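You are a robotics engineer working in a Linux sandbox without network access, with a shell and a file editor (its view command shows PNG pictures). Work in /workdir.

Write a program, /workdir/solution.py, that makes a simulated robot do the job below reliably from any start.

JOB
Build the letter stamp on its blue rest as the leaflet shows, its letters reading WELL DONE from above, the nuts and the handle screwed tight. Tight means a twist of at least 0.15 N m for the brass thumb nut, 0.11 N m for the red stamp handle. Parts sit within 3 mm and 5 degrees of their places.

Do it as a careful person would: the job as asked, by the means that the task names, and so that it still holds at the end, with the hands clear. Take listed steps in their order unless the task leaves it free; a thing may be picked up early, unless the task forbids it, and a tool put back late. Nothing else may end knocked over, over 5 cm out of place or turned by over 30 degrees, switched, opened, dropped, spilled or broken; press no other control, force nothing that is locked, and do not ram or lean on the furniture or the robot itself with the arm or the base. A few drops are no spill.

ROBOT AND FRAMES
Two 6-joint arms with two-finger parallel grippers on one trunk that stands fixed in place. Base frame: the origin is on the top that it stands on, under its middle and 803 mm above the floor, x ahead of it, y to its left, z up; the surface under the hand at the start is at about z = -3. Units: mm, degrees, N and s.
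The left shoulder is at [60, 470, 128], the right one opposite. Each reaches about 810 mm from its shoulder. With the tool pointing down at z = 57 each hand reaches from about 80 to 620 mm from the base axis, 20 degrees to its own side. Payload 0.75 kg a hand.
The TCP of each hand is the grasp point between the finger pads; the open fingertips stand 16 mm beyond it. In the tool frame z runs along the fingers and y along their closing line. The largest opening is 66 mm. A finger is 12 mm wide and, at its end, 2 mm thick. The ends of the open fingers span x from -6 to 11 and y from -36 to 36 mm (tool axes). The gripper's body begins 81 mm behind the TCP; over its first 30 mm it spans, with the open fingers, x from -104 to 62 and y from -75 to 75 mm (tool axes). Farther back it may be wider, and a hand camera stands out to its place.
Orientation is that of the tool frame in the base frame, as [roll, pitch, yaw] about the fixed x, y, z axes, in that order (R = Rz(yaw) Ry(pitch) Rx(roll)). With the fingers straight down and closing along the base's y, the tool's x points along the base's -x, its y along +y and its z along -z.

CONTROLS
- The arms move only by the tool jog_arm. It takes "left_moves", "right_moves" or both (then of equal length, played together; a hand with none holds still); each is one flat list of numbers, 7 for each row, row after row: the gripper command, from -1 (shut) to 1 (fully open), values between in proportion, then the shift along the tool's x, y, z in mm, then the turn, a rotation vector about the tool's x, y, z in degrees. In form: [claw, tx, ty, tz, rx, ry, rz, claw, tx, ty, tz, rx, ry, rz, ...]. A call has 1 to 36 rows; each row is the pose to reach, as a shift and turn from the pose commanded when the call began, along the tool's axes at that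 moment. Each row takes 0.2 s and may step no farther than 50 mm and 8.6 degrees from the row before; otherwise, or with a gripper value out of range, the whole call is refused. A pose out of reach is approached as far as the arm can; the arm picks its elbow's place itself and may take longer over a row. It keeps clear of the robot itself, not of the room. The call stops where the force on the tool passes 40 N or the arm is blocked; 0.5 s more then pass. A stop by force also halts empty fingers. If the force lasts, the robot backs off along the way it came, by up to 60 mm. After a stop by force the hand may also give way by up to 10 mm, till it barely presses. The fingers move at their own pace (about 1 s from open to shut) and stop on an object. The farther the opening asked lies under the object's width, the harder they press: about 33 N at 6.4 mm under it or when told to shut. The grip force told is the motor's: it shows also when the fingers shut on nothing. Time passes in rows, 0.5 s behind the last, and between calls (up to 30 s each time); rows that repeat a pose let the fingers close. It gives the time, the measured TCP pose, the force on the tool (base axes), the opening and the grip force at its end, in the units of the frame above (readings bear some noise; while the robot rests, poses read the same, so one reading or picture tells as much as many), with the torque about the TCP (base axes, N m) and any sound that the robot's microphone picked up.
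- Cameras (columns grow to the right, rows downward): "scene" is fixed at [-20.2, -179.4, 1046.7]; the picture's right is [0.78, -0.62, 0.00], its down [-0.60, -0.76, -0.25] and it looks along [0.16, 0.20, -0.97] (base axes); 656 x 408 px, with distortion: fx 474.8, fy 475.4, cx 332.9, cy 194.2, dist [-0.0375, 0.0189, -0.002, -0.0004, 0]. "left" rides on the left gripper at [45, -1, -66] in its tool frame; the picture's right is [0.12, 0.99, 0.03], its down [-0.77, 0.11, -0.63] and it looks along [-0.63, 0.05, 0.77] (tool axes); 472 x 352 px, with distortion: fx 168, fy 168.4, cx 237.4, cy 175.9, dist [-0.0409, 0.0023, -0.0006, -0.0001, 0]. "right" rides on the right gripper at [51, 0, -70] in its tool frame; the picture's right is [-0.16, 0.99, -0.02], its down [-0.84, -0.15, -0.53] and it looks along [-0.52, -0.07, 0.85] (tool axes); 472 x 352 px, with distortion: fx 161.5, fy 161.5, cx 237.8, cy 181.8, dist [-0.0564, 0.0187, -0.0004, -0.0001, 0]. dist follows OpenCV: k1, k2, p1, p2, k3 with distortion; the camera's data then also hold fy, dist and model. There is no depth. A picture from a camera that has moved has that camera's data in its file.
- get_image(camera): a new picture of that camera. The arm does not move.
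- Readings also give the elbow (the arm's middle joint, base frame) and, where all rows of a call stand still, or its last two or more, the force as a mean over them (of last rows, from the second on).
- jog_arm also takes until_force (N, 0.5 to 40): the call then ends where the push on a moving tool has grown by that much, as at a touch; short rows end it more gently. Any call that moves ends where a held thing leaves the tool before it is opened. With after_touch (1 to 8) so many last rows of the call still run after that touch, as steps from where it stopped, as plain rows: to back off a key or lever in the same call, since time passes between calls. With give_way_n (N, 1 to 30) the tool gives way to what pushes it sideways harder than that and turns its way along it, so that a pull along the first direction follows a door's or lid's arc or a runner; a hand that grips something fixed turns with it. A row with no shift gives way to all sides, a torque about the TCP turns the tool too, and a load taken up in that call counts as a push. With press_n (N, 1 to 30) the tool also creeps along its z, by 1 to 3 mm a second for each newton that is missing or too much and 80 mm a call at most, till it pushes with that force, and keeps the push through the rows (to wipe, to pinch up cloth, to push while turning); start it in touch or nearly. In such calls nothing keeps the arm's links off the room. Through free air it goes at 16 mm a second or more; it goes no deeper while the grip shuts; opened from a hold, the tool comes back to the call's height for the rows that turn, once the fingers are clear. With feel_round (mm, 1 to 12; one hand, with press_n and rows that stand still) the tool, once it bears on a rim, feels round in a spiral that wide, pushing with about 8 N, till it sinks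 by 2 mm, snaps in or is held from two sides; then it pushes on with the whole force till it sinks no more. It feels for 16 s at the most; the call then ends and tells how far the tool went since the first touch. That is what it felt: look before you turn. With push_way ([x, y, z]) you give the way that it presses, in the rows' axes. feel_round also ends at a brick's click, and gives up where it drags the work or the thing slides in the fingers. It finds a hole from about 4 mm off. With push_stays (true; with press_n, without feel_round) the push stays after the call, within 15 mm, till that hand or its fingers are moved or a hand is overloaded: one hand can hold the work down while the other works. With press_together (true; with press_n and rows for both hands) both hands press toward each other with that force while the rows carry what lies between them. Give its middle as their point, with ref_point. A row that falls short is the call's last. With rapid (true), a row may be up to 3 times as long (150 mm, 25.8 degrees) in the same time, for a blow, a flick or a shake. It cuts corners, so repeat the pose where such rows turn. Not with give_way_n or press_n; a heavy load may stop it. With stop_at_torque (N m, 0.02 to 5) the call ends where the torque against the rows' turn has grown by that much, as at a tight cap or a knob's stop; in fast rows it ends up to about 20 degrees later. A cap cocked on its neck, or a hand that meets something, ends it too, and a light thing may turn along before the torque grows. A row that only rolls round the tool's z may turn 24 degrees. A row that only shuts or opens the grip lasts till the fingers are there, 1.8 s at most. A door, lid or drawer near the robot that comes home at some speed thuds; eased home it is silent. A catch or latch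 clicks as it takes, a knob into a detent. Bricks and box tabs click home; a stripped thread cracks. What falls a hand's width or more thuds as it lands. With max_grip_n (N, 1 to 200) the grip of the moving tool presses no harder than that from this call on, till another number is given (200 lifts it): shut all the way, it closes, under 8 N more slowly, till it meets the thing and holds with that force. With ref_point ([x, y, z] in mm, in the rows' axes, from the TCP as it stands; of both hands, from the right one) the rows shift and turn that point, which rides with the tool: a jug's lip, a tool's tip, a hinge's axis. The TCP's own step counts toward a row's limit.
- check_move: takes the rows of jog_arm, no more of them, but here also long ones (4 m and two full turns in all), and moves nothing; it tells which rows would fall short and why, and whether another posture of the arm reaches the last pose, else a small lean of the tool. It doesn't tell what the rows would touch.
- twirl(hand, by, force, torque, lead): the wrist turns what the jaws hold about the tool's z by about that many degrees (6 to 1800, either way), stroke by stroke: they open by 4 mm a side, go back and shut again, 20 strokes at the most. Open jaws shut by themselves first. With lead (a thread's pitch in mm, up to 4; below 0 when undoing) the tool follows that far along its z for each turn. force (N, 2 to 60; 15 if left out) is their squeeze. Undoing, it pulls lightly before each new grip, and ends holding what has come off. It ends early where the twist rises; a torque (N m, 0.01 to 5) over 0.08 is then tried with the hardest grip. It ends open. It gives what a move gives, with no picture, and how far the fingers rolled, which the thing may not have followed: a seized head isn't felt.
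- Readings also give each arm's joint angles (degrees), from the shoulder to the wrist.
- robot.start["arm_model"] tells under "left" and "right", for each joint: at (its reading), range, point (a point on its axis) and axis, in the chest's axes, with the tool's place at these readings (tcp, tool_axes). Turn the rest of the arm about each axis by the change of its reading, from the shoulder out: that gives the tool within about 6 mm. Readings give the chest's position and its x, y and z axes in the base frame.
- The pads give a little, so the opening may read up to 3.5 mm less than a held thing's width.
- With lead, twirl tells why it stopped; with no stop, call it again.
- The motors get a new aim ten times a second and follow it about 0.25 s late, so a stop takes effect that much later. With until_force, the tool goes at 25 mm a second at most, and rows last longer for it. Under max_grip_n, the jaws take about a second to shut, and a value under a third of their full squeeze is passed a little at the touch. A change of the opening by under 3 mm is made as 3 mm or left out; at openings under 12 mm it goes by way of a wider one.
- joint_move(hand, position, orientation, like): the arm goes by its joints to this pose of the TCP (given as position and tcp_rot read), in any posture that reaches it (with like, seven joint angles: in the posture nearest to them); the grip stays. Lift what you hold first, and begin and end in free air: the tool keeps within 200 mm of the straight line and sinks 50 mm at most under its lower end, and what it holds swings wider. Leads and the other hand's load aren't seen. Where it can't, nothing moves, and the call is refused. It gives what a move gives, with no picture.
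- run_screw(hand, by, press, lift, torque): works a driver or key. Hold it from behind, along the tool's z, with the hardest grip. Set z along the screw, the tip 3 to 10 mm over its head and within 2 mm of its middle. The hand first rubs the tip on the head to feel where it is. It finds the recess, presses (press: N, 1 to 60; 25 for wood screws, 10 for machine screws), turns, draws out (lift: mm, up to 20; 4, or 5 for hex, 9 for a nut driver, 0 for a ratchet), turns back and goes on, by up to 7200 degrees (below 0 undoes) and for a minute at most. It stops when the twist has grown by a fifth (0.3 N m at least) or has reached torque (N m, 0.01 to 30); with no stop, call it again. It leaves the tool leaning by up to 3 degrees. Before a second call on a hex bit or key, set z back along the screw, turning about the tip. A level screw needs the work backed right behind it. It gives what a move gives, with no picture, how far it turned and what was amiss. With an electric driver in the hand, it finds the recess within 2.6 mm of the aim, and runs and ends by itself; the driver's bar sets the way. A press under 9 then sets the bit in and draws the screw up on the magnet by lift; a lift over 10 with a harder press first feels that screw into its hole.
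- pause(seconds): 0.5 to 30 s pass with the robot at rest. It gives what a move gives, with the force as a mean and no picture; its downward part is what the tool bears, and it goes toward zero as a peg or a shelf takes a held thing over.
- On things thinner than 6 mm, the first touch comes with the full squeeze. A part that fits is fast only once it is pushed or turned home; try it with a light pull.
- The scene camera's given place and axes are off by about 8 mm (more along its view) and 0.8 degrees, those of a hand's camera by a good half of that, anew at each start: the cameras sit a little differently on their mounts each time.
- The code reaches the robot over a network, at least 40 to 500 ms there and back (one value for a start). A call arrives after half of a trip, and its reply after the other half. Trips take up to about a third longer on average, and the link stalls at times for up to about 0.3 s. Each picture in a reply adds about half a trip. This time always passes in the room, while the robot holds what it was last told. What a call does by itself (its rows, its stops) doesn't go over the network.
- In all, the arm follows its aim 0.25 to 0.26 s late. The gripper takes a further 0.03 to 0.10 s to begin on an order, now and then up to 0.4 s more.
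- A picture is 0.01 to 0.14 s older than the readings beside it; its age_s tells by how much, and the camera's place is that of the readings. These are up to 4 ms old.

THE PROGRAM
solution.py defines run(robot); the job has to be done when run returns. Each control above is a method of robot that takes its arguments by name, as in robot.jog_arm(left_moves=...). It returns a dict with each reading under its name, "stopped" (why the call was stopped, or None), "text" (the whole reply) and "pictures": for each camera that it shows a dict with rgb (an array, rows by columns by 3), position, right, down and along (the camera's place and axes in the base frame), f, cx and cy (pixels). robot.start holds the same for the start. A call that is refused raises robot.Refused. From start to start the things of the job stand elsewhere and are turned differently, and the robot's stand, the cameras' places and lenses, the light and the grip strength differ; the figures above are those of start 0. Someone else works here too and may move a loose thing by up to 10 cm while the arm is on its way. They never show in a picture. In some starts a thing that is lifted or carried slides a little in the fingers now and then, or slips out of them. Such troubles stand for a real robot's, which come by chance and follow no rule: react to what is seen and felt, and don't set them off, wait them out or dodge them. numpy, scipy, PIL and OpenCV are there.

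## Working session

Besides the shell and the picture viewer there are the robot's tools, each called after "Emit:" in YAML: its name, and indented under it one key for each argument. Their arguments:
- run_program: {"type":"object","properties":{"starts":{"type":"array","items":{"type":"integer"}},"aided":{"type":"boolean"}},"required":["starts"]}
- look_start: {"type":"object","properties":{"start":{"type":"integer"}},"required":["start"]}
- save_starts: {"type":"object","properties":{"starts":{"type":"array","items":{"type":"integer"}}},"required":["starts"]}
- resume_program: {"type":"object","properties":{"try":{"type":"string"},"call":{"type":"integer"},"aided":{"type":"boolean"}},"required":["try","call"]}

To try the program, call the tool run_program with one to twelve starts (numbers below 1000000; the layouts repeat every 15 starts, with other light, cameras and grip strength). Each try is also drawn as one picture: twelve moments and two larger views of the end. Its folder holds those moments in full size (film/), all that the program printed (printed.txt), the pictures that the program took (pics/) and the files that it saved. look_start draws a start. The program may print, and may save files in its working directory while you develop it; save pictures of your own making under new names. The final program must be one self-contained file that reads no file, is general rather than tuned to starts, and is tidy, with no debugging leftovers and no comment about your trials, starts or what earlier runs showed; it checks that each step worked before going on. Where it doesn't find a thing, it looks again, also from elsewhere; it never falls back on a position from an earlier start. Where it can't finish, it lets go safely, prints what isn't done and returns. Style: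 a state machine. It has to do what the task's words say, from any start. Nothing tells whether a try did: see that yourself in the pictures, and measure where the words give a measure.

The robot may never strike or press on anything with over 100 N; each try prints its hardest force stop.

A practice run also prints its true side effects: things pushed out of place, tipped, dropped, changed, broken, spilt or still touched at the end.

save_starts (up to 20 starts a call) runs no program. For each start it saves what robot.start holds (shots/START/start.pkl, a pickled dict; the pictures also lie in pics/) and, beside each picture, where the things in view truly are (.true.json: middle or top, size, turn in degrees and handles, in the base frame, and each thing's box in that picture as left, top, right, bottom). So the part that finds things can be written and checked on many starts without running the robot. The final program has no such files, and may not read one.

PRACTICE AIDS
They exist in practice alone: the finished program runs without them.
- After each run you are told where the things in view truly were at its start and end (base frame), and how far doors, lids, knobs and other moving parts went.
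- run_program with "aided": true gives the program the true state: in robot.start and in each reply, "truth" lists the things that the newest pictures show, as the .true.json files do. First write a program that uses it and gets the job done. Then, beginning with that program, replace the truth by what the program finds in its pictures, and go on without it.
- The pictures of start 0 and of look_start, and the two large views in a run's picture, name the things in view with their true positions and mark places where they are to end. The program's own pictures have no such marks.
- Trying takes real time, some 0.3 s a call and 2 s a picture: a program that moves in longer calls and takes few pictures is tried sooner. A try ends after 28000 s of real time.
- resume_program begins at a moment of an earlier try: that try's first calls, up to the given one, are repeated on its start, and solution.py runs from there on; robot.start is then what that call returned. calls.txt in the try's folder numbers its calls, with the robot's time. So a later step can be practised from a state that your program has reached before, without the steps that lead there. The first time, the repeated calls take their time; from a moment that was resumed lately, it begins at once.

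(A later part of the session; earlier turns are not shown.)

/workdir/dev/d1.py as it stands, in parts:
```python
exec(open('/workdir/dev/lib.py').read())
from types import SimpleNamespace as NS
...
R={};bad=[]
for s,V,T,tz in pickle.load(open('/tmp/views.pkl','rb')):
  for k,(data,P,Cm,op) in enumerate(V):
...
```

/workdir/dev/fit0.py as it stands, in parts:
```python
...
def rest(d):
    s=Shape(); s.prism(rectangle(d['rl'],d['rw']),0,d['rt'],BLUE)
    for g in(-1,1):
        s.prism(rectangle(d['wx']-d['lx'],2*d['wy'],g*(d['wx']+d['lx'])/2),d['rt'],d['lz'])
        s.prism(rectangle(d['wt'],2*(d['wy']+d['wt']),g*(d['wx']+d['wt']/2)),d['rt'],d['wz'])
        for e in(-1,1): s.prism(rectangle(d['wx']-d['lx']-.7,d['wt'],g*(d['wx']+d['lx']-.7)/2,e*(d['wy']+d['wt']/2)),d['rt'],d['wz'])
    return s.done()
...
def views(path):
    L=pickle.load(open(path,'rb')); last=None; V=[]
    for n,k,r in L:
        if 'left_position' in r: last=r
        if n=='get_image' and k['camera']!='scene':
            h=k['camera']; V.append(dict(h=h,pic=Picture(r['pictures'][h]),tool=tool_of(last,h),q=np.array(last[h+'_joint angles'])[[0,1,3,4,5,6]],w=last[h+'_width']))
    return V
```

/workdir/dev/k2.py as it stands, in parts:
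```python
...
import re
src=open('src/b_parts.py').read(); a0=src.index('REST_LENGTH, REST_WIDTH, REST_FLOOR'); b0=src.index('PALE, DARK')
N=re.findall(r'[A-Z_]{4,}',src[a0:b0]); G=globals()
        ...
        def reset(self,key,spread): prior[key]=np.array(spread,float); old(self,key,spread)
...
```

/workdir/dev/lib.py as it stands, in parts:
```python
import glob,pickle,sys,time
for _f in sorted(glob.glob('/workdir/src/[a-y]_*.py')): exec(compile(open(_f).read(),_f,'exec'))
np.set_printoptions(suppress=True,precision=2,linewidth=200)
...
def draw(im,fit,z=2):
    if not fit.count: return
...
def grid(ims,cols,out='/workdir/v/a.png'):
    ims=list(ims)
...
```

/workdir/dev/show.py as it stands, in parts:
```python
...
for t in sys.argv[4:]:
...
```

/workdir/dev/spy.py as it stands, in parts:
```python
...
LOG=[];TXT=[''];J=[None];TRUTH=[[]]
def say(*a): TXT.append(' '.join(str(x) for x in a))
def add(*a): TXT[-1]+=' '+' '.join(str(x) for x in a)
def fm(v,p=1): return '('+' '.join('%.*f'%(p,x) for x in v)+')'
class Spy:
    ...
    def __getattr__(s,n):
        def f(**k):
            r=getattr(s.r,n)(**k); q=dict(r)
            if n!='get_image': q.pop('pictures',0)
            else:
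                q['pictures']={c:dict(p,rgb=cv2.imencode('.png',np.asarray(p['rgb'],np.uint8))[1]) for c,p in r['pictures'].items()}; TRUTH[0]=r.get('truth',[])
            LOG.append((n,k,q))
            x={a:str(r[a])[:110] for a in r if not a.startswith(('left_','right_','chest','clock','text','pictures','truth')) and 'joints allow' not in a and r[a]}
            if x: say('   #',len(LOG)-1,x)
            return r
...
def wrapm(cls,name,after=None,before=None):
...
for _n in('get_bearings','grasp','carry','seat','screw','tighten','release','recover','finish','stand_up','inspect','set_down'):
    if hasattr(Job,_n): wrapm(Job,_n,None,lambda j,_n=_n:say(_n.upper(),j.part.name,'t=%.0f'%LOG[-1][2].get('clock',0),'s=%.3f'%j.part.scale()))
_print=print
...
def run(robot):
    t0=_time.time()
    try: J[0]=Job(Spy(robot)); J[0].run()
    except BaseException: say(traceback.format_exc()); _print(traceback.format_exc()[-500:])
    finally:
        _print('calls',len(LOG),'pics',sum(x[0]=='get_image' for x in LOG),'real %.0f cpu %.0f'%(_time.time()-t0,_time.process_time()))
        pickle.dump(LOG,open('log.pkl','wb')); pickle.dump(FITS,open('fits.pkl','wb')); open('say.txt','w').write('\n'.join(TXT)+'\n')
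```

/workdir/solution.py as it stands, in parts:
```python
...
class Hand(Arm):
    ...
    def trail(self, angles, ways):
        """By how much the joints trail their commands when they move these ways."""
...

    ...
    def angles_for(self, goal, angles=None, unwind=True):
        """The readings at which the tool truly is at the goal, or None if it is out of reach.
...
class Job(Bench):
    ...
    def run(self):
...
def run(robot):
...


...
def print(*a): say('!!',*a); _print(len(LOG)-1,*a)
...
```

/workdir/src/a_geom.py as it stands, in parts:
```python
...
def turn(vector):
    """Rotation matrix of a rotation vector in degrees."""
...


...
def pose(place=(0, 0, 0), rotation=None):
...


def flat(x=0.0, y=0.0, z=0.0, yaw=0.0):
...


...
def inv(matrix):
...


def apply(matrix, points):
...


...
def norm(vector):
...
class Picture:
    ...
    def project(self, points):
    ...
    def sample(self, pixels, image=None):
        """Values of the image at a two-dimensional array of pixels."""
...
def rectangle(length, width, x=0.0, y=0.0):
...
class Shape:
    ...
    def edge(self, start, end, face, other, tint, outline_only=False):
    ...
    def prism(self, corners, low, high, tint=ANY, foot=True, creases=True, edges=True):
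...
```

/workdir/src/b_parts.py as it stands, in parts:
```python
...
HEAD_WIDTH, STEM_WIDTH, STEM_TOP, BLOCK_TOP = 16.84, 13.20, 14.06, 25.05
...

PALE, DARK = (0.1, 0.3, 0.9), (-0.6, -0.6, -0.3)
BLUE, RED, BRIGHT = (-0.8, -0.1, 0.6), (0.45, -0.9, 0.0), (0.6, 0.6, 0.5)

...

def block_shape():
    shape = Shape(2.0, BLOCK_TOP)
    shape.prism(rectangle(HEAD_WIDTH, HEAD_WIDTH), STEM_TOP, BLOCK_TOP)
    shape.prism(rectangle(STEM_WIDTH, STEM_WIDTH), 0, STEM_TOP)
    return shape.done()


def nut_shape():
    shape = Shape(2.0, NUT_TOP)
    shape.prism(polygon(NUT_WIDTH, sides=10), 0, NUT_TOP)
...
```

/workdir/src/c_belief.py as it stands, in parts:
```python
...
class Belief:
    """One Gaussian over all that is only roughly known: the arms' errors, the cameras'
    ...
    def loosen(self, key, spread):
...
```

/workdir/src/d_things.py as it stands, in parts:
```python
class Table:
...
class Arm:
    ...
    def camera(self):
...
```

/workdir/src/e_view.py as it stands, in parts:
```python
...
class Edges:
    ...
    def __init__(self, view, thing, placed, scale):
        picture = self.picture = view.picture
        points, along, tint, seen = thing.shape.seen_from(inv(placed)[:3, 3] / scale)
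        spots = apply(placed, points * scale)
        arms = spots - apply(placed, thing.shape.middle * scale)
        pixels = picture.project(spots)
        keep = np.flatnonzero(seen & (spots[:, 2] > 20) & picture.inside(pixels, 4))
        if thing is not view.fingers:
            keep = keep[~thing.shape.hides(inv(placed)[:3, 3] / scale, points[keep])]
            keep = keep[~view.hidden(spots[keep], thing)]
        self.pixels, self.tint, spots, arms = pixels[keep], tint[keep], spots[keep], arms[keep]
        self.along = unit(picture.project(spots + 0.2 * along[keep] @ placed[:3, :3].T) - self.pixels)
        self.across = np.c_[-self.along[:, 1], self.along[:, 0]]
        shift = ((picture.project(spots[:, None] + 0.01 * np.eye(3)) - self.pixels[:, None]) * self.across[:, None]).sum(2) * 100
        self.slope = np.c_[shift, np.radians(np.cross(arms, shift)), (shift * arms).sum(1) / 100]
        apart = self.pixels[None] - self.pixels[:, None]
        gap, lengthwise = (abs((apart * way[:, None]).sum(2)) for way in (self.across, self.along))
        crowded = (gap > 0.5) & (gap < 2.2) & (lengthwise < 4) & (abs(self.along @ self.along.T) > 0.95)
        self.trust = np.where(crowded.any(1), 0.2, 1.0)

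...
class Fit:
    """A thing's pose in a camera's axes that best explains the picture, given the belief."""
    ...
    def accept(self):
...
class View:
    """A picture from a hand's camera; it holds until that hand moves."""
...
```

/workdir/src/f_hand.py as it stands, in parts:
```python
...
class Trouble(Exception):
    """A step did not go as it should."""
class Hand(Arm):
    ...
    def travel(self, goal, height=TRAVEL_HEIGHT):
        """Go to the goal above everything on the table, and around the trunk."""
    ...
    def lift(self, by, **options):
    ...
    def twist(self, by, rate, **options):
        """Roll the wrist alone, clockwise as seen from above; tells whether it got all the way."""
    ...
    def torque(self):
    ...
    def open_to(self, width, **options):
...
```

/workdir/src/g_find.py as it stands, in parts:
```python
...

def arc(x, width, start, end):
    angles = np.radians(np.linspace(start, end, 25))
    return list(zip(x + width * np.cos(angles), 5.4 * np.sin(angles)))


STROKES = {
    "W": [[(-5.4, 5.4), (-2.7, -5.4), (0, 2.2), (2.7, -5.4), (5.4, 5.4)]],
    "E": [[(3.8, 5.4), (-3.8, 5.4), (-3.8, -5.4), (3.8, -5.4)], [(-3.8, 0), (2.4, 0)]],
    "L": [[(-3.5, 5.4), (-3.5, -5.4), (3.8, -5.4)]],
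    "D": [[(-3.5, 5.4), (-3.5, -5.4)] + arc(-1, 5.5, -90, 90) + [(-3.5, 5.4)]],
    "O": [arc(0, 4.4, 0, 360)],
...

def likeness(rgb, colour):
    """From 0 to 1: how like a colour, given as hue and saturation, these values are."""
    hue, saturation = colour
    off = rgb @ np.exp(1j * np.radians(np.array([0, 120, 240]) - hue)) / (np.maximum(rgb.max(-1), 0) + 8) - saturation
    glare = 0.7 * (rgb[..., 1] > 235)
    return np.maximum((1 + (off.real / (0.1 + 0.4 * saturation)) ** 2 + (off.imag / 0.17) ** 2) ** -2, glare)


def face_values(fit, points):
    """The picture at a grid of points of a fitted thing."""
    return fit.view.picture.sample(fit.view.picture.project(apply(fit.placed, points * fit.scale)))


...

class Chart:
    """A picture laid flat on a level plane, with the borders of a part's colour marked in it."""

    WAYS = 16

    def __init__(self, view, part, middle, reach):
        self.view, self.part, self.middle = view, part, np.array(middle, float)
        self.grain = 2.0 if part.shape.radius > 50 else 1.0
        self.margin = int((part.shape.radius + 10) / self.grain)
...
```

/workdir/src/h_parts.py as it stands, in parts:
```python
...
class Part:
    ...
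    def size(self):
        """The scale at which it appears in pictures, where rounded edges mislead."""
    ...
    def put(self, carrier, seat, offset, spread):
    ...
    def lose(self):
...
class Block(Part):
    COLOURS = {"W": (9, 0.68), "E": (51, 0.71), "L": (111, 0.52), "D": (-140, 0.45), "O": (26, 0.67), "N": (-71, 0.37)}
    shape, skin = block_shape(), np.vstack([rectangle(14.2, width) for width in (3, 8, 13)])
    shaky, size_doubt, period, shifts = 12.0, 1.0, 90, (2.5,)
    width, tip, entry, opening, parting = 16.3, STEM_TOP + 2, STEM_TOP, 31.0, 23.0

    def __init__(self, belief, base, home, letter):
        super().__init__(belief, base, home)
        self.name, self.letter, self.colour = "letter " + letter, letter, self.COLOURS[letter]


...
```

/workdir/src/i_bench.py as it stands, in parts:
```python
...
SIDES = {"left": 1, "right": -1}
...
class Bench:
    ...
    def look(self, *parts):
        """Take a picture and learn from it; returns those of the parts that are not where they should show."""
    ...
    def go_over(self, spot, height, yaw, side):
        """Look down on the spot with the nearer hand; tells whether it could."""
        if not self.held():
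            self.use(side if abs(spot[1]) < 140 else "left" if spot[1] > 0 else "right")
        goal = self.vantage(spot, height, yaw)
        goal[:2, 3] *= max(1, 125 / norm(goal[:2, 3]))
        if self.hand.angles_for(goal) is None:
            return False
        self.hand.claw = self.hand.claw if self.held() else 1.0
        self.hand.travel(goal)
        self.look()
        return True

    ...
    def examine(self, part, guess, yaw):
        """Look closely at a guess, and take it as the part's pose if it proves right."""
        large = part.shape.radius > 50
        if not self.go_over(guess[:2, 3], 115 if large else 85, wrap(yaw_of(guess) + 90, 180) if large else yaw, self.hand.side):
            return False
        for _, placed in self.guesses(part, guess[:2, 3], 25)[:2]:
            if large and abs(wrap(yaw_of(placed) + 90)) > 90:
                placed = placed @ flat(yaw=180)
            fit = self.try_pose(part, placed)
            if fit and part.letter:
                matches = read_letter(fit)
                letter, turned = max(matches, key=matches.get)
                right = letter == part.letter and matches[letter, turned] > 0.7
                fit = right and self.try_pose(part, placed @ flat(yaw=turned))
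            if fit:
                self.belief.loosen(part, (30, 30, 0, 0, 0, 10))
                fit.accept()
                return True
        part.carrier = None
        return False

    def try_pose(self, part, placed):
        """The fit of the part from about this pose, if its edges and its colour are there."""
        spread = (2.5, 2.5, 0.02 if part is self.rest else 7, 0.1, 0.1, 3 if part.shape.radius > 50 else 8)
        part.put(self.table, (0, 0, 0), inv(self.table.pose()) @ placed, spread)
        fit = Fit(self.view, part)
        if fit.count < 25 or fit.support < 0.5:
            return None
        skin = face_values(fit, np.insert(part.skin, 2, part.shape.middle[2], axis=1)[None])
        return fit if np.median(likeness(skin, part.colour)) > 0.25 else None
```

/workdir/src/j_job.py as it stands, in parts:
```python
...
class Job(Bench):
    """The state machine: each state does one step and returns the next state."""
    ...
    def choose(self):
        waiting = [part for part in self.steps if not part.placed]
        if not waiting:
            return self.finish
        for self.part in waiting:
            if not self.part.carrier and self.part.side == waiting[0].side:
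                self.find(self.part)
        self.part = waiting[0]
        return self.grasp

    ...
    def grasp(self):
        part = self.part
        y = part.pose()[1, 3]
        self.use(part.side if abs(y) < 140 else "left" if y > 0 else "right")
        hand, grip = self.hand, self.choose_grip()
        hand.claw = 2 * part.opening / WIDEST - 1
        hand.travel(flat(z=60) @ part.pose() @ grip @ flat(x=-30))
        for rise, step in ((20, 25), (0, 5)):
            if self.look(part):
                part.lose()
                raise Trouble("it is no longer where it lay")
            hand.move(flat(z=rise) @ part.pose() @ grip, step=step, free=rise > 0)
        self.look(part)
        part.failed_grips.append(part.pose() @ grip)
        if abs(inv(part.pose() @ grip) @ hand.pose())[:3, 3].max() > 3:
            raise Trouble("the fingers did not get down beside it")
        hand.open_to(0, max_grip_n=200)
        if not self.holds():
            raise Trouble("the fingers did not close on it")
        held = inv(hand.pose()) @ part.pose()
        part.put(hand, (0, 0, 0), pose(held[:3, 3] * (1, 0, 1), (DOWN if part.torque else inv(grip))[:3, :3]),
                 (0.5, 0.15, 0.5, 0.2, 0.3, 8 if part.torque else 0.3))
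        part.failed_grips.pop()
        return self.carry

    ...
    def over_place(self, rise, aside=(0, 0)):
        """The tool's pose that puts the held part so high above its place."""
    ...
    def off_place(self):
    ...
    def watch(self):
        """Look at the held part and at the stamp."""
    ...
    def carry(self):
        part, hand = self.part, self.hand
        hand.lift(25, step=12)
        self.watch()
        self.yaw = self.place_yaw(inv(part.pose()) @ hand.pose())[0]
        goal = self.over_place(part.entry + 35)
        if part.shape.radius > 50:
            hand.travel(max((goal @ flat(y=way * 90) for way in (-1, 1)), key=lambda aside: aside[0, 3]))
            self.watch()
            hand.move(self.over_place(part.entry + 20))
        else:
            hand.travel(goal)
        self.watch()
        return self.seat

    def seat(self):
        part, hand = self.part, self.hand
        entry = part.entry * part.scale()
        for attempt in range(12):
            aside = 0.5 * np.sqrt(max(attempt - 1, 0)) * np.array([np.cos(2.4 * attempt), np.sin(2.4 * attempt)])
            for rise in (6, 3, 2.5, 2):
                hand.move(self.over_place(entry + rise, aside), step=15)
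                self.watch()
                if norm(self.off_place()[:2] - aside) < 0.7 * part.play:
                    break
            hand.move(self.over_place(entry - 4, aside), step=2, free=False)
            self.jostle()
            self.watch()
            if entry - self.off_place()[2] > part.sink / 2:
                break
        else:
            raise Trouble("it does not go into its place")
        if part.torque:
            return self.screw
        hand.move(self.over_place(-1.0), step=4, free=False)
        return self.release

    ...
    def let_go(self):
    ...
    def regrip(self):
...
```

```bash
cd /workdir; grep -n "^[A-Z!]" runs/015_start3/say.txt | grep -v "^[0-9]*:FIND" | head -48 | cut -c1-100; sed -n '/^FIND letter W/,/^FIND letter D/p' runs/015_start3/say.txt | cut -c1-150
```

```text
2:GET_BEARINGS rest t=0 s=1.000
10:FOUND rest (171.4 -12.2 -3.4) -94 tilt 0
34:FOUND frame (100.9 -248.2 14.1) -96 tilt 0
87:FOUND letter W (118.1 172.2 7.6) 98 tilt 0
93:FOUND letter E (54.4 282.7 6.0) -172 tilt 0
99:FOUND letter L (112.8 211.6 8.8) -77 tilt 0
105:FOUND letter L (123.3 133.2 9.3) 102 tilt 0
111:FOUND letter D (73.6 126.5 9.2) -85 tilt 0
117:FOUND letter O (108.6 250.7 4.9) -179 tilt 0
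151:FOUND letter N (103.0 289.5 6.2) 8 tilt 0
159:FOUND letter E (64.4 204.6 6.4) 1 tilt 0
167:FOUND plate (103.0 193.2 27.9) -83 tilt 0
218:FOUND nut (32.9 -311.9 8.8) -2 tilt 0
224:FOUND nut (43.7 -186.7 8.8) -2 tilt 0
230:FOUND handle (13.2 -254.2 6.3) 1 tilt 0
231:GRASP frame t=0 s=1.018
239:CARRY frame t=490 s=1.020
246:SEAT frame t=0 s=1.022
258:RELEASE frame t=516 s=1.022
262:GRASP letter W t=0 s=1.021
271:CARRY letter W t=540 s=1.021
276:SEAT letter W t=0 s=1.022
288:RELEASE letter W t=569 s=1.023
292:GRASP letter E t=0 s=1.022
300:CARRY letter E t=598 s=1.022
305:SEAT letter E t=0 s=1.022
315:RELEASE letter E t=620 s=1.022
319:GRASP letter L t=0 s=1.022
327:CARRY letter L t=637 s=1.022
332:SEAT letter L t=0 s=1.022
344:RELEASE letter L t=660 s=1.022
348:GRASP letter L t=0 s=1.022
350:!! letter L: a place is out of the right hand's reach
351:RECOVER letter L t=671 s=1.022
354:GRASP letter L t=674 s=1.022
355:!! letter L: a place is out of the right hand's reach
356:RECOVER letter L t=674 s=1.022
359:GRASP letter L t=676 s=1.022
360:!! letter L: a place is out of the right hand's reach
361:RECOVER letter L t=676 s=1.022
364:GRASP letter L t=679 s=1.022
365:!! letter L: a place is out of the right hand's reach
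366:RECOVER letter L t=679 s=1.022
369:GRASP letter L t=681 s=1.022
370:!! letter L: a place is out of the right hand's reach
371:RECOVER letter L t=681 s=1.022
374:GRASP letter L t=684 s=1.022
375:!! letter L: a place is out of the right hand's reach
FIND letter W
  go 29 r (115 -230 125) err (-0.3 -0.3 -0.1) 0.5 F (-2 -3 -1) j7 77
 look 30 | guess 0.37@21,-253 0.08@153,-317 0.08@-30,-360
  go 31 r (36 -254 85) err (0.2 -1.0 -0.1) 0.1 F (1 1 2) j7 96
 look 32 | guess 0.44@9,-253 0.35@24,-254 0.03@46,-229 W:56/0.43/1.4 W:41/0.31/1.7
  go 33 r (200 -230 125) err (-0.2 -0.3 -0.1) 0.2 F (-2 -3 -3) j7 60
 look 34 | guess 0.08@84,-256 0.08@84,-220 0.08@83,-236
  go 35 r (31 -230 125) err (0.9 0.0 -0.5) 0.2 F (0 -3 -1) j7 97
 look 36 | guess 0.45@8,-252 0.44@20,-261 0.14@-52,-244
  go 37 r (285 -230 125) err (-0.3 -0.3 0.2) 0.1 F (-3 -2 -1) j7 47
 look 38 | guess 0.09@174,-204 0.08@171,-259 0.08@170,-321
  go 39 r (150 -0 125) err (0.3 -0.1 0.1) 0.3 F (-0 -5 -1) j7 79
 look 40 | guess 0.08@5,-130 0.08@5,-129 0.08@5,-128
  go 41 r (201 -0 124) err (1.0 -0.0 -0.6) 0.3 F (-2 -6 -1) j7 74
 look 42 | guess 0.08@55,-130 0.08@55,-129 0.08@55,-128
  go 43 r (286 -0 125) err (0.7 -0.3 0.3) 0.3 F (-2 -7 -2) j7 65
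 look 44 | guess 0.08@140,-130 0.08@140,-129 0.08@140,-128
  go 45 r (279 -311 135) err (-0.6 -0.7 0.1) 0.3 F (3 2 -0) j7 36
  go 46 l (116 231 126) err (0.8 1.0 0.8) 0.1 F (-1 2 -1) j7 77
 look 47 | guess 0.31@119,173 0.25@109,250 0.11@73,173
  go 48 l (134 173 85) err (0.1 -0.3 0.3) 0.1 F (-1 0 2) j7 76
 look 49 | guess 0.30@119,172 0.12@126,158 0.11@122,189 W:50/0.54/2.1 W:49/0.47/2.3
  go 50 l (200 229 125) err (-0.0 -0.9 0.3) 0.2 F (2 -3 0) j7 60
 look 51 | guess 0.21@122,174 0.19@110,251 0.14@124,252
  go 52 l (31 230 126) err (0.9 0.4 0.6) 0.3 F (0 4 -1) j7 97
 look 53 | guess 0.26@117,172 0.26@107,176 0.21@107,249
  go 54 l (285 230 126) err (-0.4 -0.2 0.6) 0.3 F (-2 2 -2) j7 47
 look 55 | guess 0.08@140,100 0.08@140,101 0.08@140,102
  go 56 l (280 312 135) err (0.4 1.8 -0.0) 0.4 F (3 -2 -0) j7 36
  go 57 r (108 -216 125) err (0.5 0.9 -0.2) 0.3 F (-0 -3 -1) j7 20
 look 58 | guess 0.50@6,-258 0.10@184,-204 0.08@65,-326
  go 59 r (13 -246 85) err (-0.9 -0.5 -0.0) 0.2 F (0 1 2) j7 42
 look 60 | guess 0.45@11,-256 0.38@22,-256 0.37@21,-243 W:44/0.37/3.3 W:41/0.50/2.2
  go 61 r (193 -217 126) err (0.5 -0.3 1.3) 0.3 F (-2 -2 -2) j7 2
 look 62 | guess 0.08@65,-270 0.08@66,-272 0.08@78,-279
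  go 63 r (23 -216 125) err (0.4 1.1 0.5) 0.3 F (1 -2 -1) j7 39
 look 64 | guess 0.49@9,-257 0.40@20,-259 0.21@-36,-271
  go 65 r (-29 -260 85) err (-0.7 -1.6 -0.1) 0.3 F (-1 -0 2) j7 53
 look 66 | guess 0.02@-11,-262 0.02@-61,-281 0.02@-45,-288 W:65/0.41/3.6 W:33/0.47/3.7
  go 67 r (277 -217 125) err (-0.3 0.3 -0.4) 0.1 F (-2 -3 -2) j7 -10
 look 68 | guess 0.09@202,-302 0.08@142,-261 0.08@140,-360
  go 69 r (143 12 124) err (1.0 -0.7 -0.6) 0.2 F (-1 -6 -2) j7 21
 look 70 | guess 0.08@71,100 0.08@80,101 0.08@112,106
  go 71 r (193 13 125) err (0.6 0.4 -0.3) 0.2 F (-2 -6 -2) j7 15
 look 72 | guess 0.08@98,130 0.08@124,106 0.08@55,-130
  go 73 r (277 13 125) err (-0.1 0.4 0.4) 0.3 F (-3 -6 -1) j7 6
 look 74 | guess 0.08@140,-130 0.08@140,-129 0.08@140,-128
  go 75 r (281 -310 135) err (1.3 -0.3 0.5) 0.2 F (4 1 0) j7 36
  go 76 l (108 242 125) err (0.2 -1.4 -0.3) 0.2 F (0 3 -1) j7 138
 look 77 | guess 0.30@117,174 0.23@108,251 0.10@74,170
  go 78 l (125 188 85) err (0.4 0.6 0.3) 0.4 F (-1 0 1) j7 137
 look 79 | guess 0.31@118,172 0.10@125,189 0.04@92,150 W:43/0.72/1.5 W:43/0.72/1.5
FOUND letter W (118.1 172.2 7.6) 98 tilt 0
FIND letter E
  go 80 l (115 230 126) err (0.2 0.2 0.6) 0.2 F (0 -4 0) j7 77
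 look 81 | guess 0.36@56,283 0.33@66,206 0.32@132,115
  go 82 l (71 283 85) err (0.2 -0.1 -0.1) 0.2 F (-0 -1 3) j7 87
 look 83 | guess 0.37@55,283 0.19@40,308 0.15@53,308 E:58/0.85/1.4 E:58/0.85/1.4
FOUND letter E (54.4 282.7 6.0) -172 tilt 0
FIND letter L
  go 84 l (31 230 124) err (1.2 0.0 -0.9) 0.2 F (1 2 -2) j7 97
 look 85 | guess 0.32@110,211 0.13@-59,185 0.08@69,336
  go 86 l (125 211 86) err (0.3 -0.1 0.6) 0.2 F (0 -1 2) j7 76
 look 87 | guess 0.47@114,212 0.00@85,191 0.00@87,236 L:50/0.68/1.5 L:50/0.68/1.5
FOUND letter L (112.8 211.6 8.8) -77 tilt 0
FIND letter L
  go 88 l (115 230 124) err (0.3 -0.3 -0.6) 0.4 F (1 -3 -1) j7 77
 look 89 | guess 0.33@124,135 0.08@-30,100 0.08@-30,101
  go 90 l (140 135 85) err (1.0 0.2 0.3) 0.2 F (0 -1 2) j7 77
 look 91 | guess 0.43@125,133 0.00@99,160 L:44/0.67/1.3 L:46/0.62/0.7
FOUND letter L (123.3 133.2 9.3) 102 tilt 0
FIND letter D
```

```bash
cd /workdir && sed -n '160,167p;231,291p' runs/015_start3/say.txt | cut -c1-150; python dev/show.py 015 2 1.5 49 137
```

```text
FIND plate
  go 138 l (115 231 124) err (-0.3 0.5 -1.0) 0.1 F (-1 -3 -1) j7 78
 look 139 | guess 0.39@106,238 0.35@110,184 0.35@70,232
  go 140 l (120 239 115) err (-0.5 -0.4 -0.0) 0.4 F (2 -4 2) j7 81
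 look 141 | guess 0.40@104,238 0.31@92,214 pl:164/0.36/2.1 pl:142/0.22/3.2
  go 142 l (125 186 115) err (0.5 0.5 0.3) 0.1 F (-1 2 -1) j7 82
 look 143 | guess 0.40@110,186 0.35@90,208 pl:172/0.58/4.0
FOUND plate (103.0 193.2 27.9) -83 tilt 0
GRASP frame t=0 s=1.018
  go 201 r (104 -218 91) err (0.7 0.8 -0.3) 0.2 F (0 1 2) j7 -4
 look 202 fr:316/0.92/1.1
  go 203 r (100 -248 52) err (-0.5 0.1 0.7) 0.3 F (1 3 -1) j7 -4
 look 204 fr:359/0.88/1.2
  go 205 r (100 -248 32) err (0.0 0.2 0.3) 0.2 F (0 0 3) j7 -4
 look 206 fr:358/0.80/1.1
  claw 207 0 56.7 32.3
CARRY frame t=490 s=1.020
  go 208 r (101 -248 56) err (0.4 -0.1 -0.2) 0.3 F (0 -0 -4) j7 -3
 look 209 fr:346/0.77/0.3 re:308/0.76/3.1 hand (0.6 -0.0 -16.7) 0.0
  go 210 r (256 -19 70) err (0.6 -1.6 -1.3) 0.3 F (-1 -1 0) j7 -20
 look 211 fr:346/0.84/0.6 re:266/0.73/0.9 hand (0.6 0.0 -16.7) 0.1
  go 212 r (166 -15 54) err (0.4 -0.8 -1.8) 0.3 F (2 6 -2) j7 -10
 look 213 fr:346/0.83/0.2 re:43/0.78/1.5 hand (0.6 0.0 -16.7) 0.1 off (1.1 0.8 24.1)
SEAT frame t=0 s=1.022
  go 214 r (165 -14 41) err (0.2 -0.3 -0.6) 0.2 F (1 1 1) j7 -10
 look 215 fr:346/0.82/0.5 re:156/0.80/3.3 hand (0.6 0.0 -16.7) 0.1 off (0.9 -0.1 10.9)
  go 216 r (166 -10 39) err (1.1 3.1 -0.2) 0.6 F (1 1 0) j7 -10
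 look 217 fr:346/0.81/0.3 re:178/0.76/2.7 hand (0.6 0.0 -16.7) 0.0 off (-3.3 0.7 9.0)
  go 218 r (165 -14 38) err (-0.0 -1.0 -0.7) 0.4 F (1 7 -1) j7 -10
 look 219 fr:346/0.81/0.3 re:163/0.74/4.0 re:163/0.74/2.6 hand (0.6 0.0 -16.7) 0.0 off (1.4 -0.1 8.0)
  go 220 r (164 -15 37) err (0.0 -1.6 -1.0) 0.2 F (1 7 -1) j7 -10
 look 221 fr:346/0.82/0.3 re:166/0.73/3.9 re:162/0.75/2.0 hand (0.6 0.0 -16.6) 0.0 off (1.9 0.1 7.0)
  go 222 r (164 -13 33) err (-0.4 0.1 1.3) 0.2 F (-1 -6 1) j7 -10
 look 223 fr:346/0.82/0.3 re:191/0.78/2.7 hand (0.6 0.0 -16.7) 0.1 off (-0.6 -0.4 3.5)
  go 224 r (164 -14 29) err (-0.8 -0.3 0.9) 0.1 F (1 0 4) j7 -10
RELEASE frame t=516 s=1.022
  claw 225 66 66.0 0.0
  go 226 r (165 -14 74) err (-0.2 0.2 0.3) 0.1 F (-0 -0 -4) j7 -10
 look 227 re:299/0.74/1.2 fr:362/0.92/1.2 off (0.1 -0.2 -0.1)
GRASP letter W t=0 s=1.021
  go 228 r (280 -311 135) err (-0.3 -1.2 0.5) 0.3 F (2 2 0) j7 37
  go 229 l (123 141 99) err (0.5 0.2 -0.0) 0.2 F (0 -0 1) j7 -3
 look 230
  go 231 l (118 171 59) err (-0.4 -0.2 0.9) 0.2 F (0 -4 -0) j7 -3
 look 232
  go 233 l (119 171 38) err (-0.1 0.1 -0.5) 0.2 F (0 -1 1) j7 -3
 look 234
  claw 235 0 16.5 33.3
CARRY letter W t=540 s=1.021
  go 236 l (119 170 64) err (0.8 -0.3 0.6) 0.2 F (0 -0 -3) j7 -3
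 look 237 W:40/0.59/1.2 W:60/0.34/2.6 re:119/0.45/2.2 re:118/0.45/0.8 fr:314/0.80/3.4 hand (-3.0 -0.1 -32.1) 0.1
  go 239 l (184 20 89) err (0.1 0.5 -0.3) 0.2 F (0 -1 2) j7 162
 look 240 W:52/0.65/1.4 re:105/0.66/1.0 fr:219/0.96/2.6 hand (-2.9 -0.1 -32.2) 0.0 off (-0.2 0.1 48.6)
SEAT letter W t=0 s=1.022
  go 241 l (184 20 61) err (-0.0 0.0 0.3) 0.3 F (-0 -1 2) j7 162
 look 242 W:52/0.61/2.0 W:50/0.61/1.4 re:76/0.81/4.6 re:75/0.71/7.2 fr:224/0.88/6.1 fr:218/0.89/1.7 hand (-2.8 -0.0 -32.2) 0.0 off (0.3 0.3 20.9)
  go 243 l (183 20 56) err (-0.5 -0.3 -1.3) 0.2 F (0 0 1) j7 162
 look 244 W:51/0.71/2.3 re:72/0.78/2.2 fr:219/0.88/1.5 hand (-2.8 -0.0 -32.2) 0.1 off (0.1 -0.7 16.2)
  go 245 l (183 21 56) err (-0.8 0.5 -0.4) 0.3 F (-1 2 -0) j7 162
 look 246 W:49/0.61/3.2 W:49/0.61/2.0 re:71/0.80/1.7 fr:217/0.87/1.2 hand (-2.8 -0.0 -32.2) 0.2 off (-0.6 -0.9 16.4)
  go 247 l (184 20 55) err (-0.3 -0.4 -0.8) 0.1 F (-1 5 -1) j7 162
 look 248 W:53/0.74/1.3 re:72/0.79/1.0 fr:217/0.87/1.0 hand (-2.8 -0.0 -32.2) 0.2 off (0.5 -0.3 15.6)
  go 249 l (184 20 49) err (0.1 -0.4 -0.8) 0.1 F (0 -0 1) j7 162
 look 250 W:41/0.64/2.1 re:70/0.80/0.7 fr:207/0.86/1.1 hand (-2.9 -0.0 -32.2) 0.3 off (0.4 0.0 9.5)
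  go 251 l (184 19 41) err (0.4 -0.9 2.5) 0.4 F (0 2 9) j7 162
RELEASE letter W t=569 s=1.023
  claw 252 23 23.7 0.5
  go 253 l (185 19 84) err (1.4 -0.5 0.4) 0.2 F (0 -1 -2) j7 162
 look 254 re:94/0.68/1.3 fr:245/0.89/2.9 W:63/0.86/2.2 off (0.1 0.2 0.2)
```

```bash
cd /workdir && cat > dev/replay.py <<'E'
import sys,glob,pickle,os
def load(run,cur=False):
    d=sorted(glob.glob(f'/workdir/runs/{run}*'))[0]; g={'__name__':'sol'}
    exec(compile(open('/workdir/solution.py' if cur else d+'/solution.py').read(),'sol','exec'),g)
    L=pickle.load(open(d+'/log.pkl','rb')); cv2=g['cv2']
    class End(BaseException): pass
    class R:
        start=L[0][2]; i=0
        class Refused(Exception): pass
        def __getattr__(s,n):
            def f(**k):
                R.i+=1
                if R.i>=len(L) or L[R.i][0]!=n: raise End()
                r=dict(L[R.i][2])
                if 'pictures' in r: r['pictures']={c:dict(p,rgb=cv2.imdecode(p['rgb'],1)) for c,p in r['pictures'].items()}
                return r
            return f
    def go():
        g['_print']=lambda *a:None
        try: g['J'][0]=g['Job'](g['Spy'](R())); g['J'][0].run()
        except End: pass
    return g,L,R,go
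E
cat > dev/r1.py <<'E'
from replay import *
import numpy as np
g,L,R,go=load(sys.argv[1]); H=g['Hand']; old=H.move; N=[]
def move(h,*goals,**k):
    q0=h.angles.copy(); want=h.angles_for(goals[-1],unwind=False); old(h,*goals,**k)
    N.append((R.i,h.side,q0,want,h.angles.copy(),h.ways.copy(),h.trail(h.angles,h.ways),k.get('free',True)))
H.move=move; go(); pickle.dump(N,open('/tmp/moves%s.pkl'%sys.argv[1],'wb'))
E
cd dev; OMP_NUM_THREADS=1 python r1.py 015; python - <<'E'
import pickle,numpy as np
np.set_printoptions(suppress=True,precision=2,linewidth=200)
N=pickle.load(open('/tmp/moves015.pkl','rb'))
for s in('right','left'):
  print(s,'long',np.std([n[4]-n[3] for n in N if n[1]==s and abs(n[3]-n[2]).max()>5 and abs(n[4]-n[3]).max()<5],0))
  for i,side,q0,w,q,ways,tr,free in N:
    if side==s and abs(w-q0).max()<2.5 and i<275: print(i,'want',(w-q0)[:5],'got',(q-q0)[:5],'lead',tr[:5],'' if free else 'c')
E
```

```text
right long [0.15 0.16 0.22 0.15 0.2  0.23]
214 want [ 0.    0.96  0.86  0.29 -2.01] got [ 0.02  1.03  0.87  0.15 -1.97] lead [ 0.07 -0.42  0.05  0.09 -0.21] 
216 want [-0.04  0.24 -0.04  0.1  -0.29] got [-0.13  0.47 -0.38  0.24 -0.76] lead [-0.15 -0.43 -0.86  0.09 -0.19] 
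218 want [ 0.02 -0.17  0.37 -0.04  0.4 ] got [-0.03 -0.03  0.28  0.03  0.77] lead [-0.07 -1.96  0.05 -0.09  0.2 ] 
220 want [-0.03 -0.07  0.09  0.1  -0.46] got [-0.06 -0.18  0.49  0.06 -0.62] lead [-0.04 -1.96  0.05  0.09 -0.19] 
222 want [ 0.04  0.64 -0.07  0.06 -0.7 ] got [ 0.08  0.42  0.04  0.06 -0.75] lead [ 0.15 -0.43 -0.86  0.09 -0.19] c
224 want [-0.05  0.42  0.24 -0.02 -0.46] got [ 0.03  0.2   0.44 -0.01 -0.53] lead [-0.15 -0.43  0.05  0.04 -0.19] c
left long [0.13 0.13 0.17 0.14 0.18 0.23]
243 want [-0.21  0.36  0.13  0.5  -0.25] got [-0.16  0.56  0.05  0.56 -0.25] lead [-0.15 -0.17  0.04  0.06 -0.18] 
245 want [-0.09 -0.01 -0.11 -0.    0.15] got [-0.02  0.02 -0.07  0.03  0.28] lead [-0.15 -0.61 -0.8   0.03  0.2 ] 
247 want [-0.08  0.11 -0.18  0.01  0.02] got [-0.08  0.22 -0.2   0.14 -0.08] lead [-0.15 -0.17 -0.8   0.01  0.11] 
249 want [ 0.01  0.39  0.41 -0.13 -0.71] got [-0.02  0.52  0.36 -0.04 -0.79] lead [-0.08 -0.17  0.04 -0.06 -0.18] c
251 want [ 0.07  0.83  0.76 -0.14 -1.48] got [-0.03  0.61  0.61  0.06 -1.41] lead [ 0.15 -0.17  0.04 -0.06 -0.18] c
270 want [ 0.24 -0.19  0.96 -0.22 -1.18] got [ 0.   -0.27  1.11 -0.05 -1.06] lead [ 0.15 -2.03  0.05 -0.06 -0.19] 
272 want [ 0.24  0.04  0.01 -0.2  -0.32] got [ 0.23  0.04  0.37 -0.19 -0.87] lead [ 0.15 -0.21 -0.15 -0.06 -0.19] 
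274 want [ 0.03  0.4   0.26 -0.   -0.55] got [ 0.03  0.36  0.45 -0.06 -0.62] lead [ 0.15 -0.21  0.05 -0.03 -0.19] c
```

```bash
cd /workdir && python dev/show.py 015 3 -3 49r 49 79 237 244 250
```

```text
(no output)
```

View /workdir/v/a.png

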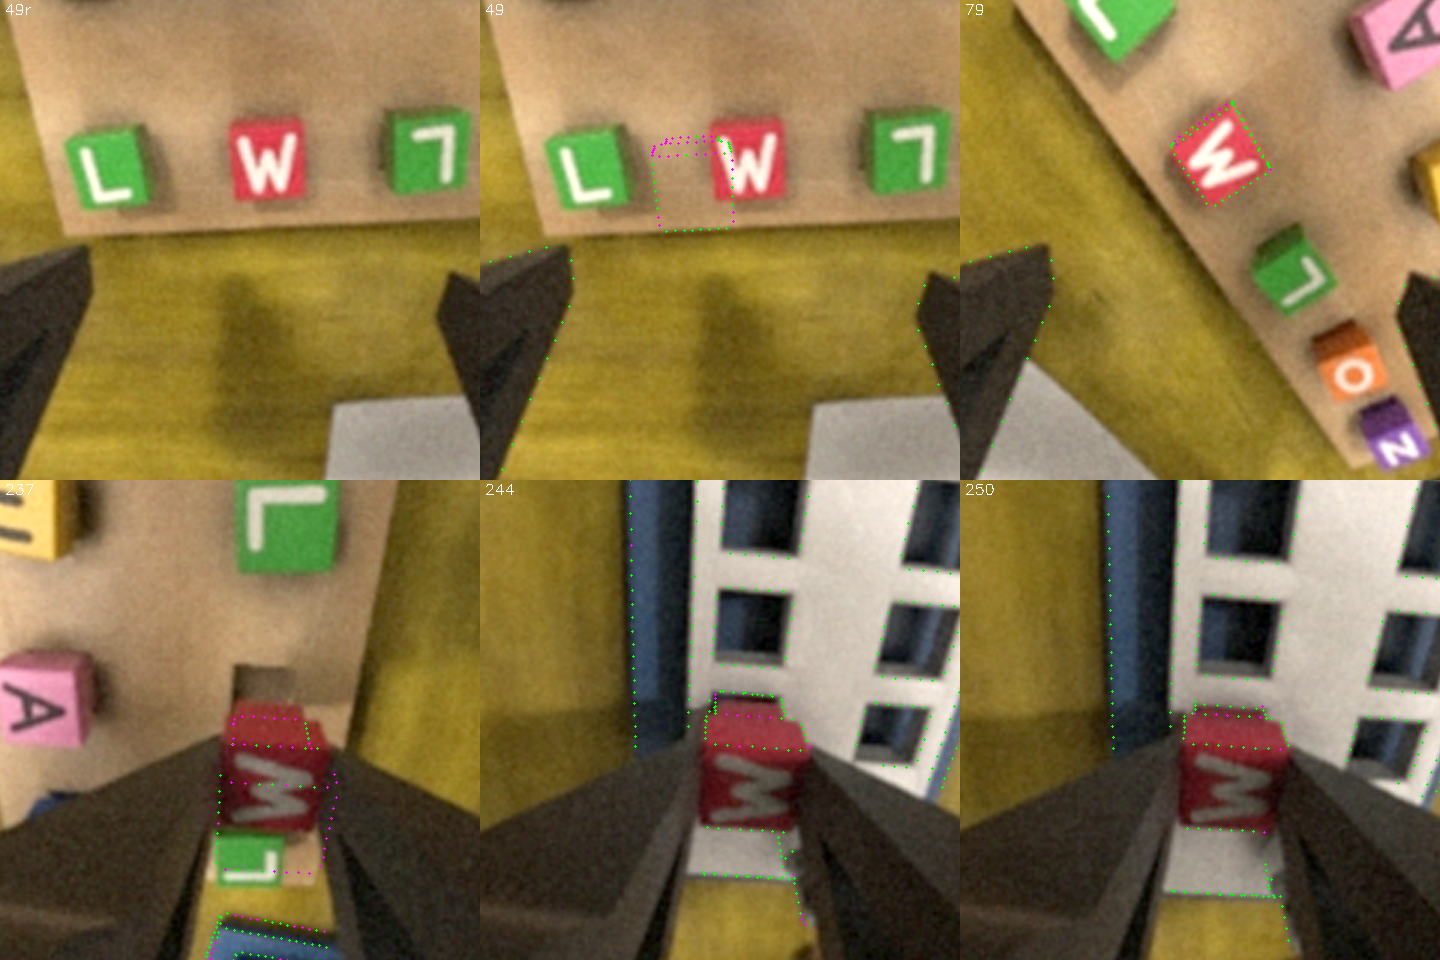

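```bash
cd /workdir && cat > dev/t.py <<'E'
__name__='x'
exec(open('/workdir/dev/lib.py').read())
from types import SimpleNamespace as NS
LET=dict(red='W',yellow='E',green='L',blue='D',orange='O',purple='N')
F={}; t=(np.arange(160)-79.5)/8; x,y=np.meshgrid(t,t)
for s,V,T,tz in pickle.load(open('/tmp/views.pkl','rb')):
  for data,P,Cm,op in V[12:14]:
    B=Belief(); B.reset('scale',[.01]); B.mean[0]=100*(T[0][3]-1); tb=Table(B); B.reset(tb,[.01])
    v=View(NS(belief=B,camera=lambda:Cm,pose=lambda:P,opening=op),data,[])
    for name,full,Q,sc in T:
        l=LET.get(full.split()[0])
        if 'block' not in name or not l or norm(Q[:3,3]-Cm[:3,3])>165: continue
        o=Block(B,None,None,l); o.put(tb,(0,0,0),inv(tb.pose())@Q,(.4,.4,.2,.1,.1,.5)); f=Fit(v,o)
        if f.support<.6 or f.count<35: continue
        a=face_values(f,np.dstack([x,y,0*x+BLOCK_TOP]))**2.2@np.float32([.3,.5,.2]); c=a[30:130,30:130]; lo,hi=np.percentile(c,[8,92])
        if np.isfinite(a).all(): F.setdefault(l,[]).append((a-lo)/(hi-lo))
ims=[]
def render(l,p):
    sh=np.zeros((640,640),np.float32)
    for st in STROKES[l]: cv2.polylines(sh,[np.int32(np.rint(((np.array(st)*p[2:4]+p[:2])*32+319.5)*16))],False,1,int(round(p[4]*32)),8,4)
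    return cv2.resize(sh,(160,160),interpolation=cv2.INTER_AREA)
for l,A in F.items():
    m=np.median(A,0); m=1-m if l=='E' else m
    cost=lambda p:-np.corrcoef(cv2.GaussianBlur(render(l,p),None,abs(p[5])*8)[24:-24,24:-24].ravel(),m[24:-24,24:-24].ravel())[0,1]
    p0=np.array([0,0,1,1,2.15,.7]); r=optimize.minimize(cost,p0,method='Nelder-Mead',options=dict(initial_simplex=np.vstack([p0,p0+np.diag([.3,.3,.05,.05,.3,.2])]),maxfev=500))
    print(l,len(A),r.x,'%.3f'%-r.fun)
    ims.append(np.vstack([np.clip(m,0,1)*255,128+400*(m-cv2.GaussianBlur(render(l,r.x),None,r.x[5]*8)*1.1)]).clip(0,255).astype(np.uint8))
grid(ims,6)
E
OMP_NUM_THREADS=1 python dev/t.py 2>&1 | grep -v -i warn
```

```text
  a=face_values(f,np.dstack([x,y,0*x+BLOCK_TOP]))**2.2@np.float32([.3,.5,.2]); c=a[30:130,30:130]; lo,hi=np.percentile(c,[8,92])
W 12 [ 0.08 -0.    1.    1.01  2.02  0.36] 0.996
L 18 [0.12 0.15 1.04 1.   1.98 0.42] 0.996
N 9 [0.   0.09 0.99 1.02 2.02 0.38] 0.994
D 13 [-0.07 -0.07  1.01  1.    2.09  0.4 ] 0.997
O 7 [-0.07 -0.1   0.99  1.01  2.1   0.37] 0.995
E 3 [ 0.13 -0.21  1.03  0.99  2.1   0.46] 0.961
```

```bash
cd /workdir && cat > dev/ed.py <<'E'
def sub(p,*pairs):
    s=open('/workdir/src/'+p).read()
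    for a,b in pairs:
        assert s.count(a)==1,(p,a,s.count(a)); s=s.replace(a,b)
    open('/workdir/src/'+p,'w').write(s)
def cut(p,a,b,new=''):
    s=open('/workdir/src/'+p).read(); i=s.index(a); j=s.index(b,i+1) if b else len(s); old=s[i:j]
    open('/workdir/src/'+p,'w').write(s[:i]+new+s[j:]); return old
E
python - <<'E'
exec(open('/workdir/dev/ed.py').read())
st=cut('g_find.py','def arc(','def likeness')
st=st.replace('[(3.8, 5.4), (-3.8, 5.4), (-3.8, -5.4), (3.8, -5.4)], [(-3.8, 0), (2.4, 0)]','[(4, 5.4), (-3.8, 5.4), (-3.8, -5.4), (4, -5.4)], [(-3.8, 0), (2.6, 0)]').replace('(-3.5, -5.4), (3.8, -5.4)]]','(-3.5, -5.4), (4, -5.4)]]')
sub('b_parts.py',('def block_shape():\n',st+'''def glyph(letter):
    """A picture of the letter, 20 mm square at 20 pixels a mm, with rows along y."""
    sheet = np.zeros((401, 401), np.uint8)
    return cv2.polylines(sheet, [np.int32(np.rint(np.multiply(stroke, 20) + 200)) for stroke in STROKES[letter]], False, 1, 41)


def block_shape(letter):
'''),('''    shape.prism(rectangle(STEM_WIDTH, STEM_WIDTH), 0, STEM_TOP)
''','''    shape.prism(rectangle(STEM_WIDTH, STEM_WIDTH), 0, STEM_TOP)
    for contour in cv2.findContours(glyph(letter), cv2.RETR_LIST, cv2.CHAIN_APPROX_NONE)[0]:
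        corners = np.insert(contour[::-36, 0] / 20 - 10, 2, BLOCK_TOP, axis=1)
        for start, end in zip(corners, np.roll(corners, -1, 0)):
            shape.edge(start, end, (0, 0, 1), (0, 0, -1), DARK if letter in DARK_LETTERS else BRIGHT)
'''),('STROKES = {','DARK_LETTERS = "EA"\nSTROKES = {'),('\nPALE, DARK','THREAD_PITCH = 1.0\n\nPALE, DARK'))
cut('g_find.py','def face_values','class Chart','''def face_values(view, part, points):
    """The picture at a grid of points on the top of a part."""
    points = np.insert(points, 2, part.shape.middle[2], axis=-1) * part.size()
    return view.picture.sample(view.picture.project(apply(inv(view.camera()) @ part.pose(), points)))


def read_letter(view, block):
    """How well the likeliest letter matches the top of a block, that letter, and its turn."""
    ticks = np.arange(-20, 21) / 2
    face = face_values(view, block, np.dstack(np.meshgrid(ticks, ticks))) @ np.float32([0.3, 0.5, 0.2])
    matches = []
    for letter, quarters in itertools.product(STROKES, range(4)):
        sheet = np.rot90(cv2.GaussianBlur(np.float32(glyph(letter)), None, 12)[60:-60:10, 60:-60:10], -quarters)
        match = cv2.matchTemplate(face, sheet * (-1 if letter in DARK_LETTERS else 1), cv2.TM_CCOEFF_NORMED)
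        matches.append((match.max(), letter, 90 * quarters % (180 if letter in "ON" else 360)))
    return max(matches)


''')
sub('g_find.py',('else 1.0\n','else 0.75\n'))
sub('h_parts.py',('''    shape, skin = block_shape(), np''','''    side, skin = "left", np'''),
('''self.name, self.letter, self.colour = "letter " + letter, letter, self.COLOURS[letter]''','''self.name, self.letter = "letter " + letter, letter
        self.shape, self.colour = block_shape(letter), self.COLOURS[letter]'''))
sub('e_view.py',('seen & (spots[:, 2] > 20) &','seen & (spots[:, 2] > 20) & (norm(spots) < 270) &'))
cut('i_bench.py','            fit = self.try_pose(part, placed)',None,'''            fit = self.try_pose(part, placed)
            if fit:
                self.belief.loosen(part, (30, 30, 0, 0, 0, 10))
                fit.accept()
                return True
        part.carrier = None
        return False

    def try_pose(self, part, placed):
        """The fit of the part from about this pose, if its edges, colour and letter are there."""
        def lay(where):
            spread = (2, 2, 0.02 if part is self.rest else 6, 0.1, 0.1, 3 if part.shape.radius > 50 else 7)
            part.put(self.table, (0, 0, 0), inv(self.table.pose()) @ where, spread)

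        lay(placed)
        if part.letter:
            placed = placed @ flat(yaw=read_letter(self.view, part)[2])
            lay(placed)
        fit = Fit(self.view, part)
        if fit.count < 25 or fit.support < 0.55:
            return None
        lay(self.view.camera() @ fit.placed)
        right = np.percentile(likeness(face_values(self.view, part, part.skin[None]), part.colour), 25) > 0.2
        if part.letter:
            match, letter, turned = read_letter(self.view, part)
            right = right and match > 0.75 and (letter, turned) == (part.letter, 0)
        lay(placed)
        return fit if right else None
''')
cut('j_job.py','        hand.travel(flat(z=60)','        self.look(part)\n        part.failed','''        hand.travel(flat(z=25) @ part.pose() @ grip)
        if self.look(part):
            part.lose()
            raise Trouble("it is no longer where it lay")
        if norm((inv(part.pose() @ grip) @ hand.pose())[:2, 3]) > 1.5:
            hand.move(flat(z=15) @ part.pose() @ grip)
        hand.move(part.pose() @ grip, step=5, free=False)
''')
sub('j_job.py',('''        for self.part in waiting:
            if not self.part.carrier and self.part.side == waiting[0].side:
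''','''        for self.part in waiting:
            if not self.part.carrier and (self.part is waiting[0] or not self.part.letter):
'''),('''        hand.lift(25, step=12)
        self.watch()
''','''        hand.lift(25, step=12)
'''),('''hand.move(self.over_place(part.entry + 20))
        else:
            hand.travel(goal)
        self.watch()
''','''hand.move(self.over_place(part.entry + 20))
        else:
            hand.travel(goal)
            self.watch()
'''))
cut('j_job.py','            for rise in (6, 3','            hand.move(self.over_place(entry - 4','''            hand.move(self.over_place(entry + 7, aside), step=15)
            self.watch()
            for rise in (3, 2.5, 2):
                hand.move(self.over_place(entry + rise, aside), step=15)
                if norm(self.off_place()[:2] - aside) < 1.2 * part.play:
                    break
''')
s=open('/workdir/dev/spy.py').read()
s=s.replace("r=getattr(s.r,n)(**k); q=dict(r)","t=_time.time(); r=getattr(s.r,n)(**k); q=dict(r); WALL[n=='get_image']+=_time.time()-t").replace("LOG=[];","WALL=[0,0];LOG=[];").replace("'real %.0f cpu","fm(WALL,0),'real %.0f cpu").replace("LOG[-1][2].get('clock',0)","(j.hand or j.hands['left']).reply['clock']")
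open('/workdir/dev/spy.py','w').write(s)
E
cat > dev/x5.py <<'E'
def tr(j,*names): return ' '.join('%s%s/%d/%d'%(t['name'].split()[-1][0],fm(t['centre'],0),t['yaw'],t['tilt']) for t in TRUTH[0] if 'yaw' in t and norm(t['centre']-j.rest.pose()[:3,3])<100 and t['name'].split()[-1] in names)
def _noblocks(j,r,robot): j.steps=[p for p in j.steps if not p.letter]
wrapm(Job,'__init__',_noblocks)
def screw(self):
    part, hand = self.part, self.hand
    say('SCREW',part.name,tr(self,'rest','frame','nut','handle'))
    for _ in range(12):
        room = 168 + hand.angles[5] * SIDES[hand.side]
        if not hand.twist(room, 8, stop_at_torque=0.1): break
        self.let_go(); self.regrip(); add(tr(self,'frame',part.name))
    self.let_go(); self.regrip(); add(tr(self,'rest','frame',part.name))
    hand.open_to(0,max_grip_n=200)
    for i in range(60):
        hand.twist(2 if i<25 else 4,2)
        if i%5==4: self.look(); add(tr(self,'rest','frame',part.name))
        if abs(hand.torque())>(0.3 if part.name=='nut' else 1.2): break
    self.look(); add(tr(self,'rest','frame',part.name))
    return self.release
Job.screw=screw
E
python dev/build.py spy x5
```

```text
1431 lines
```

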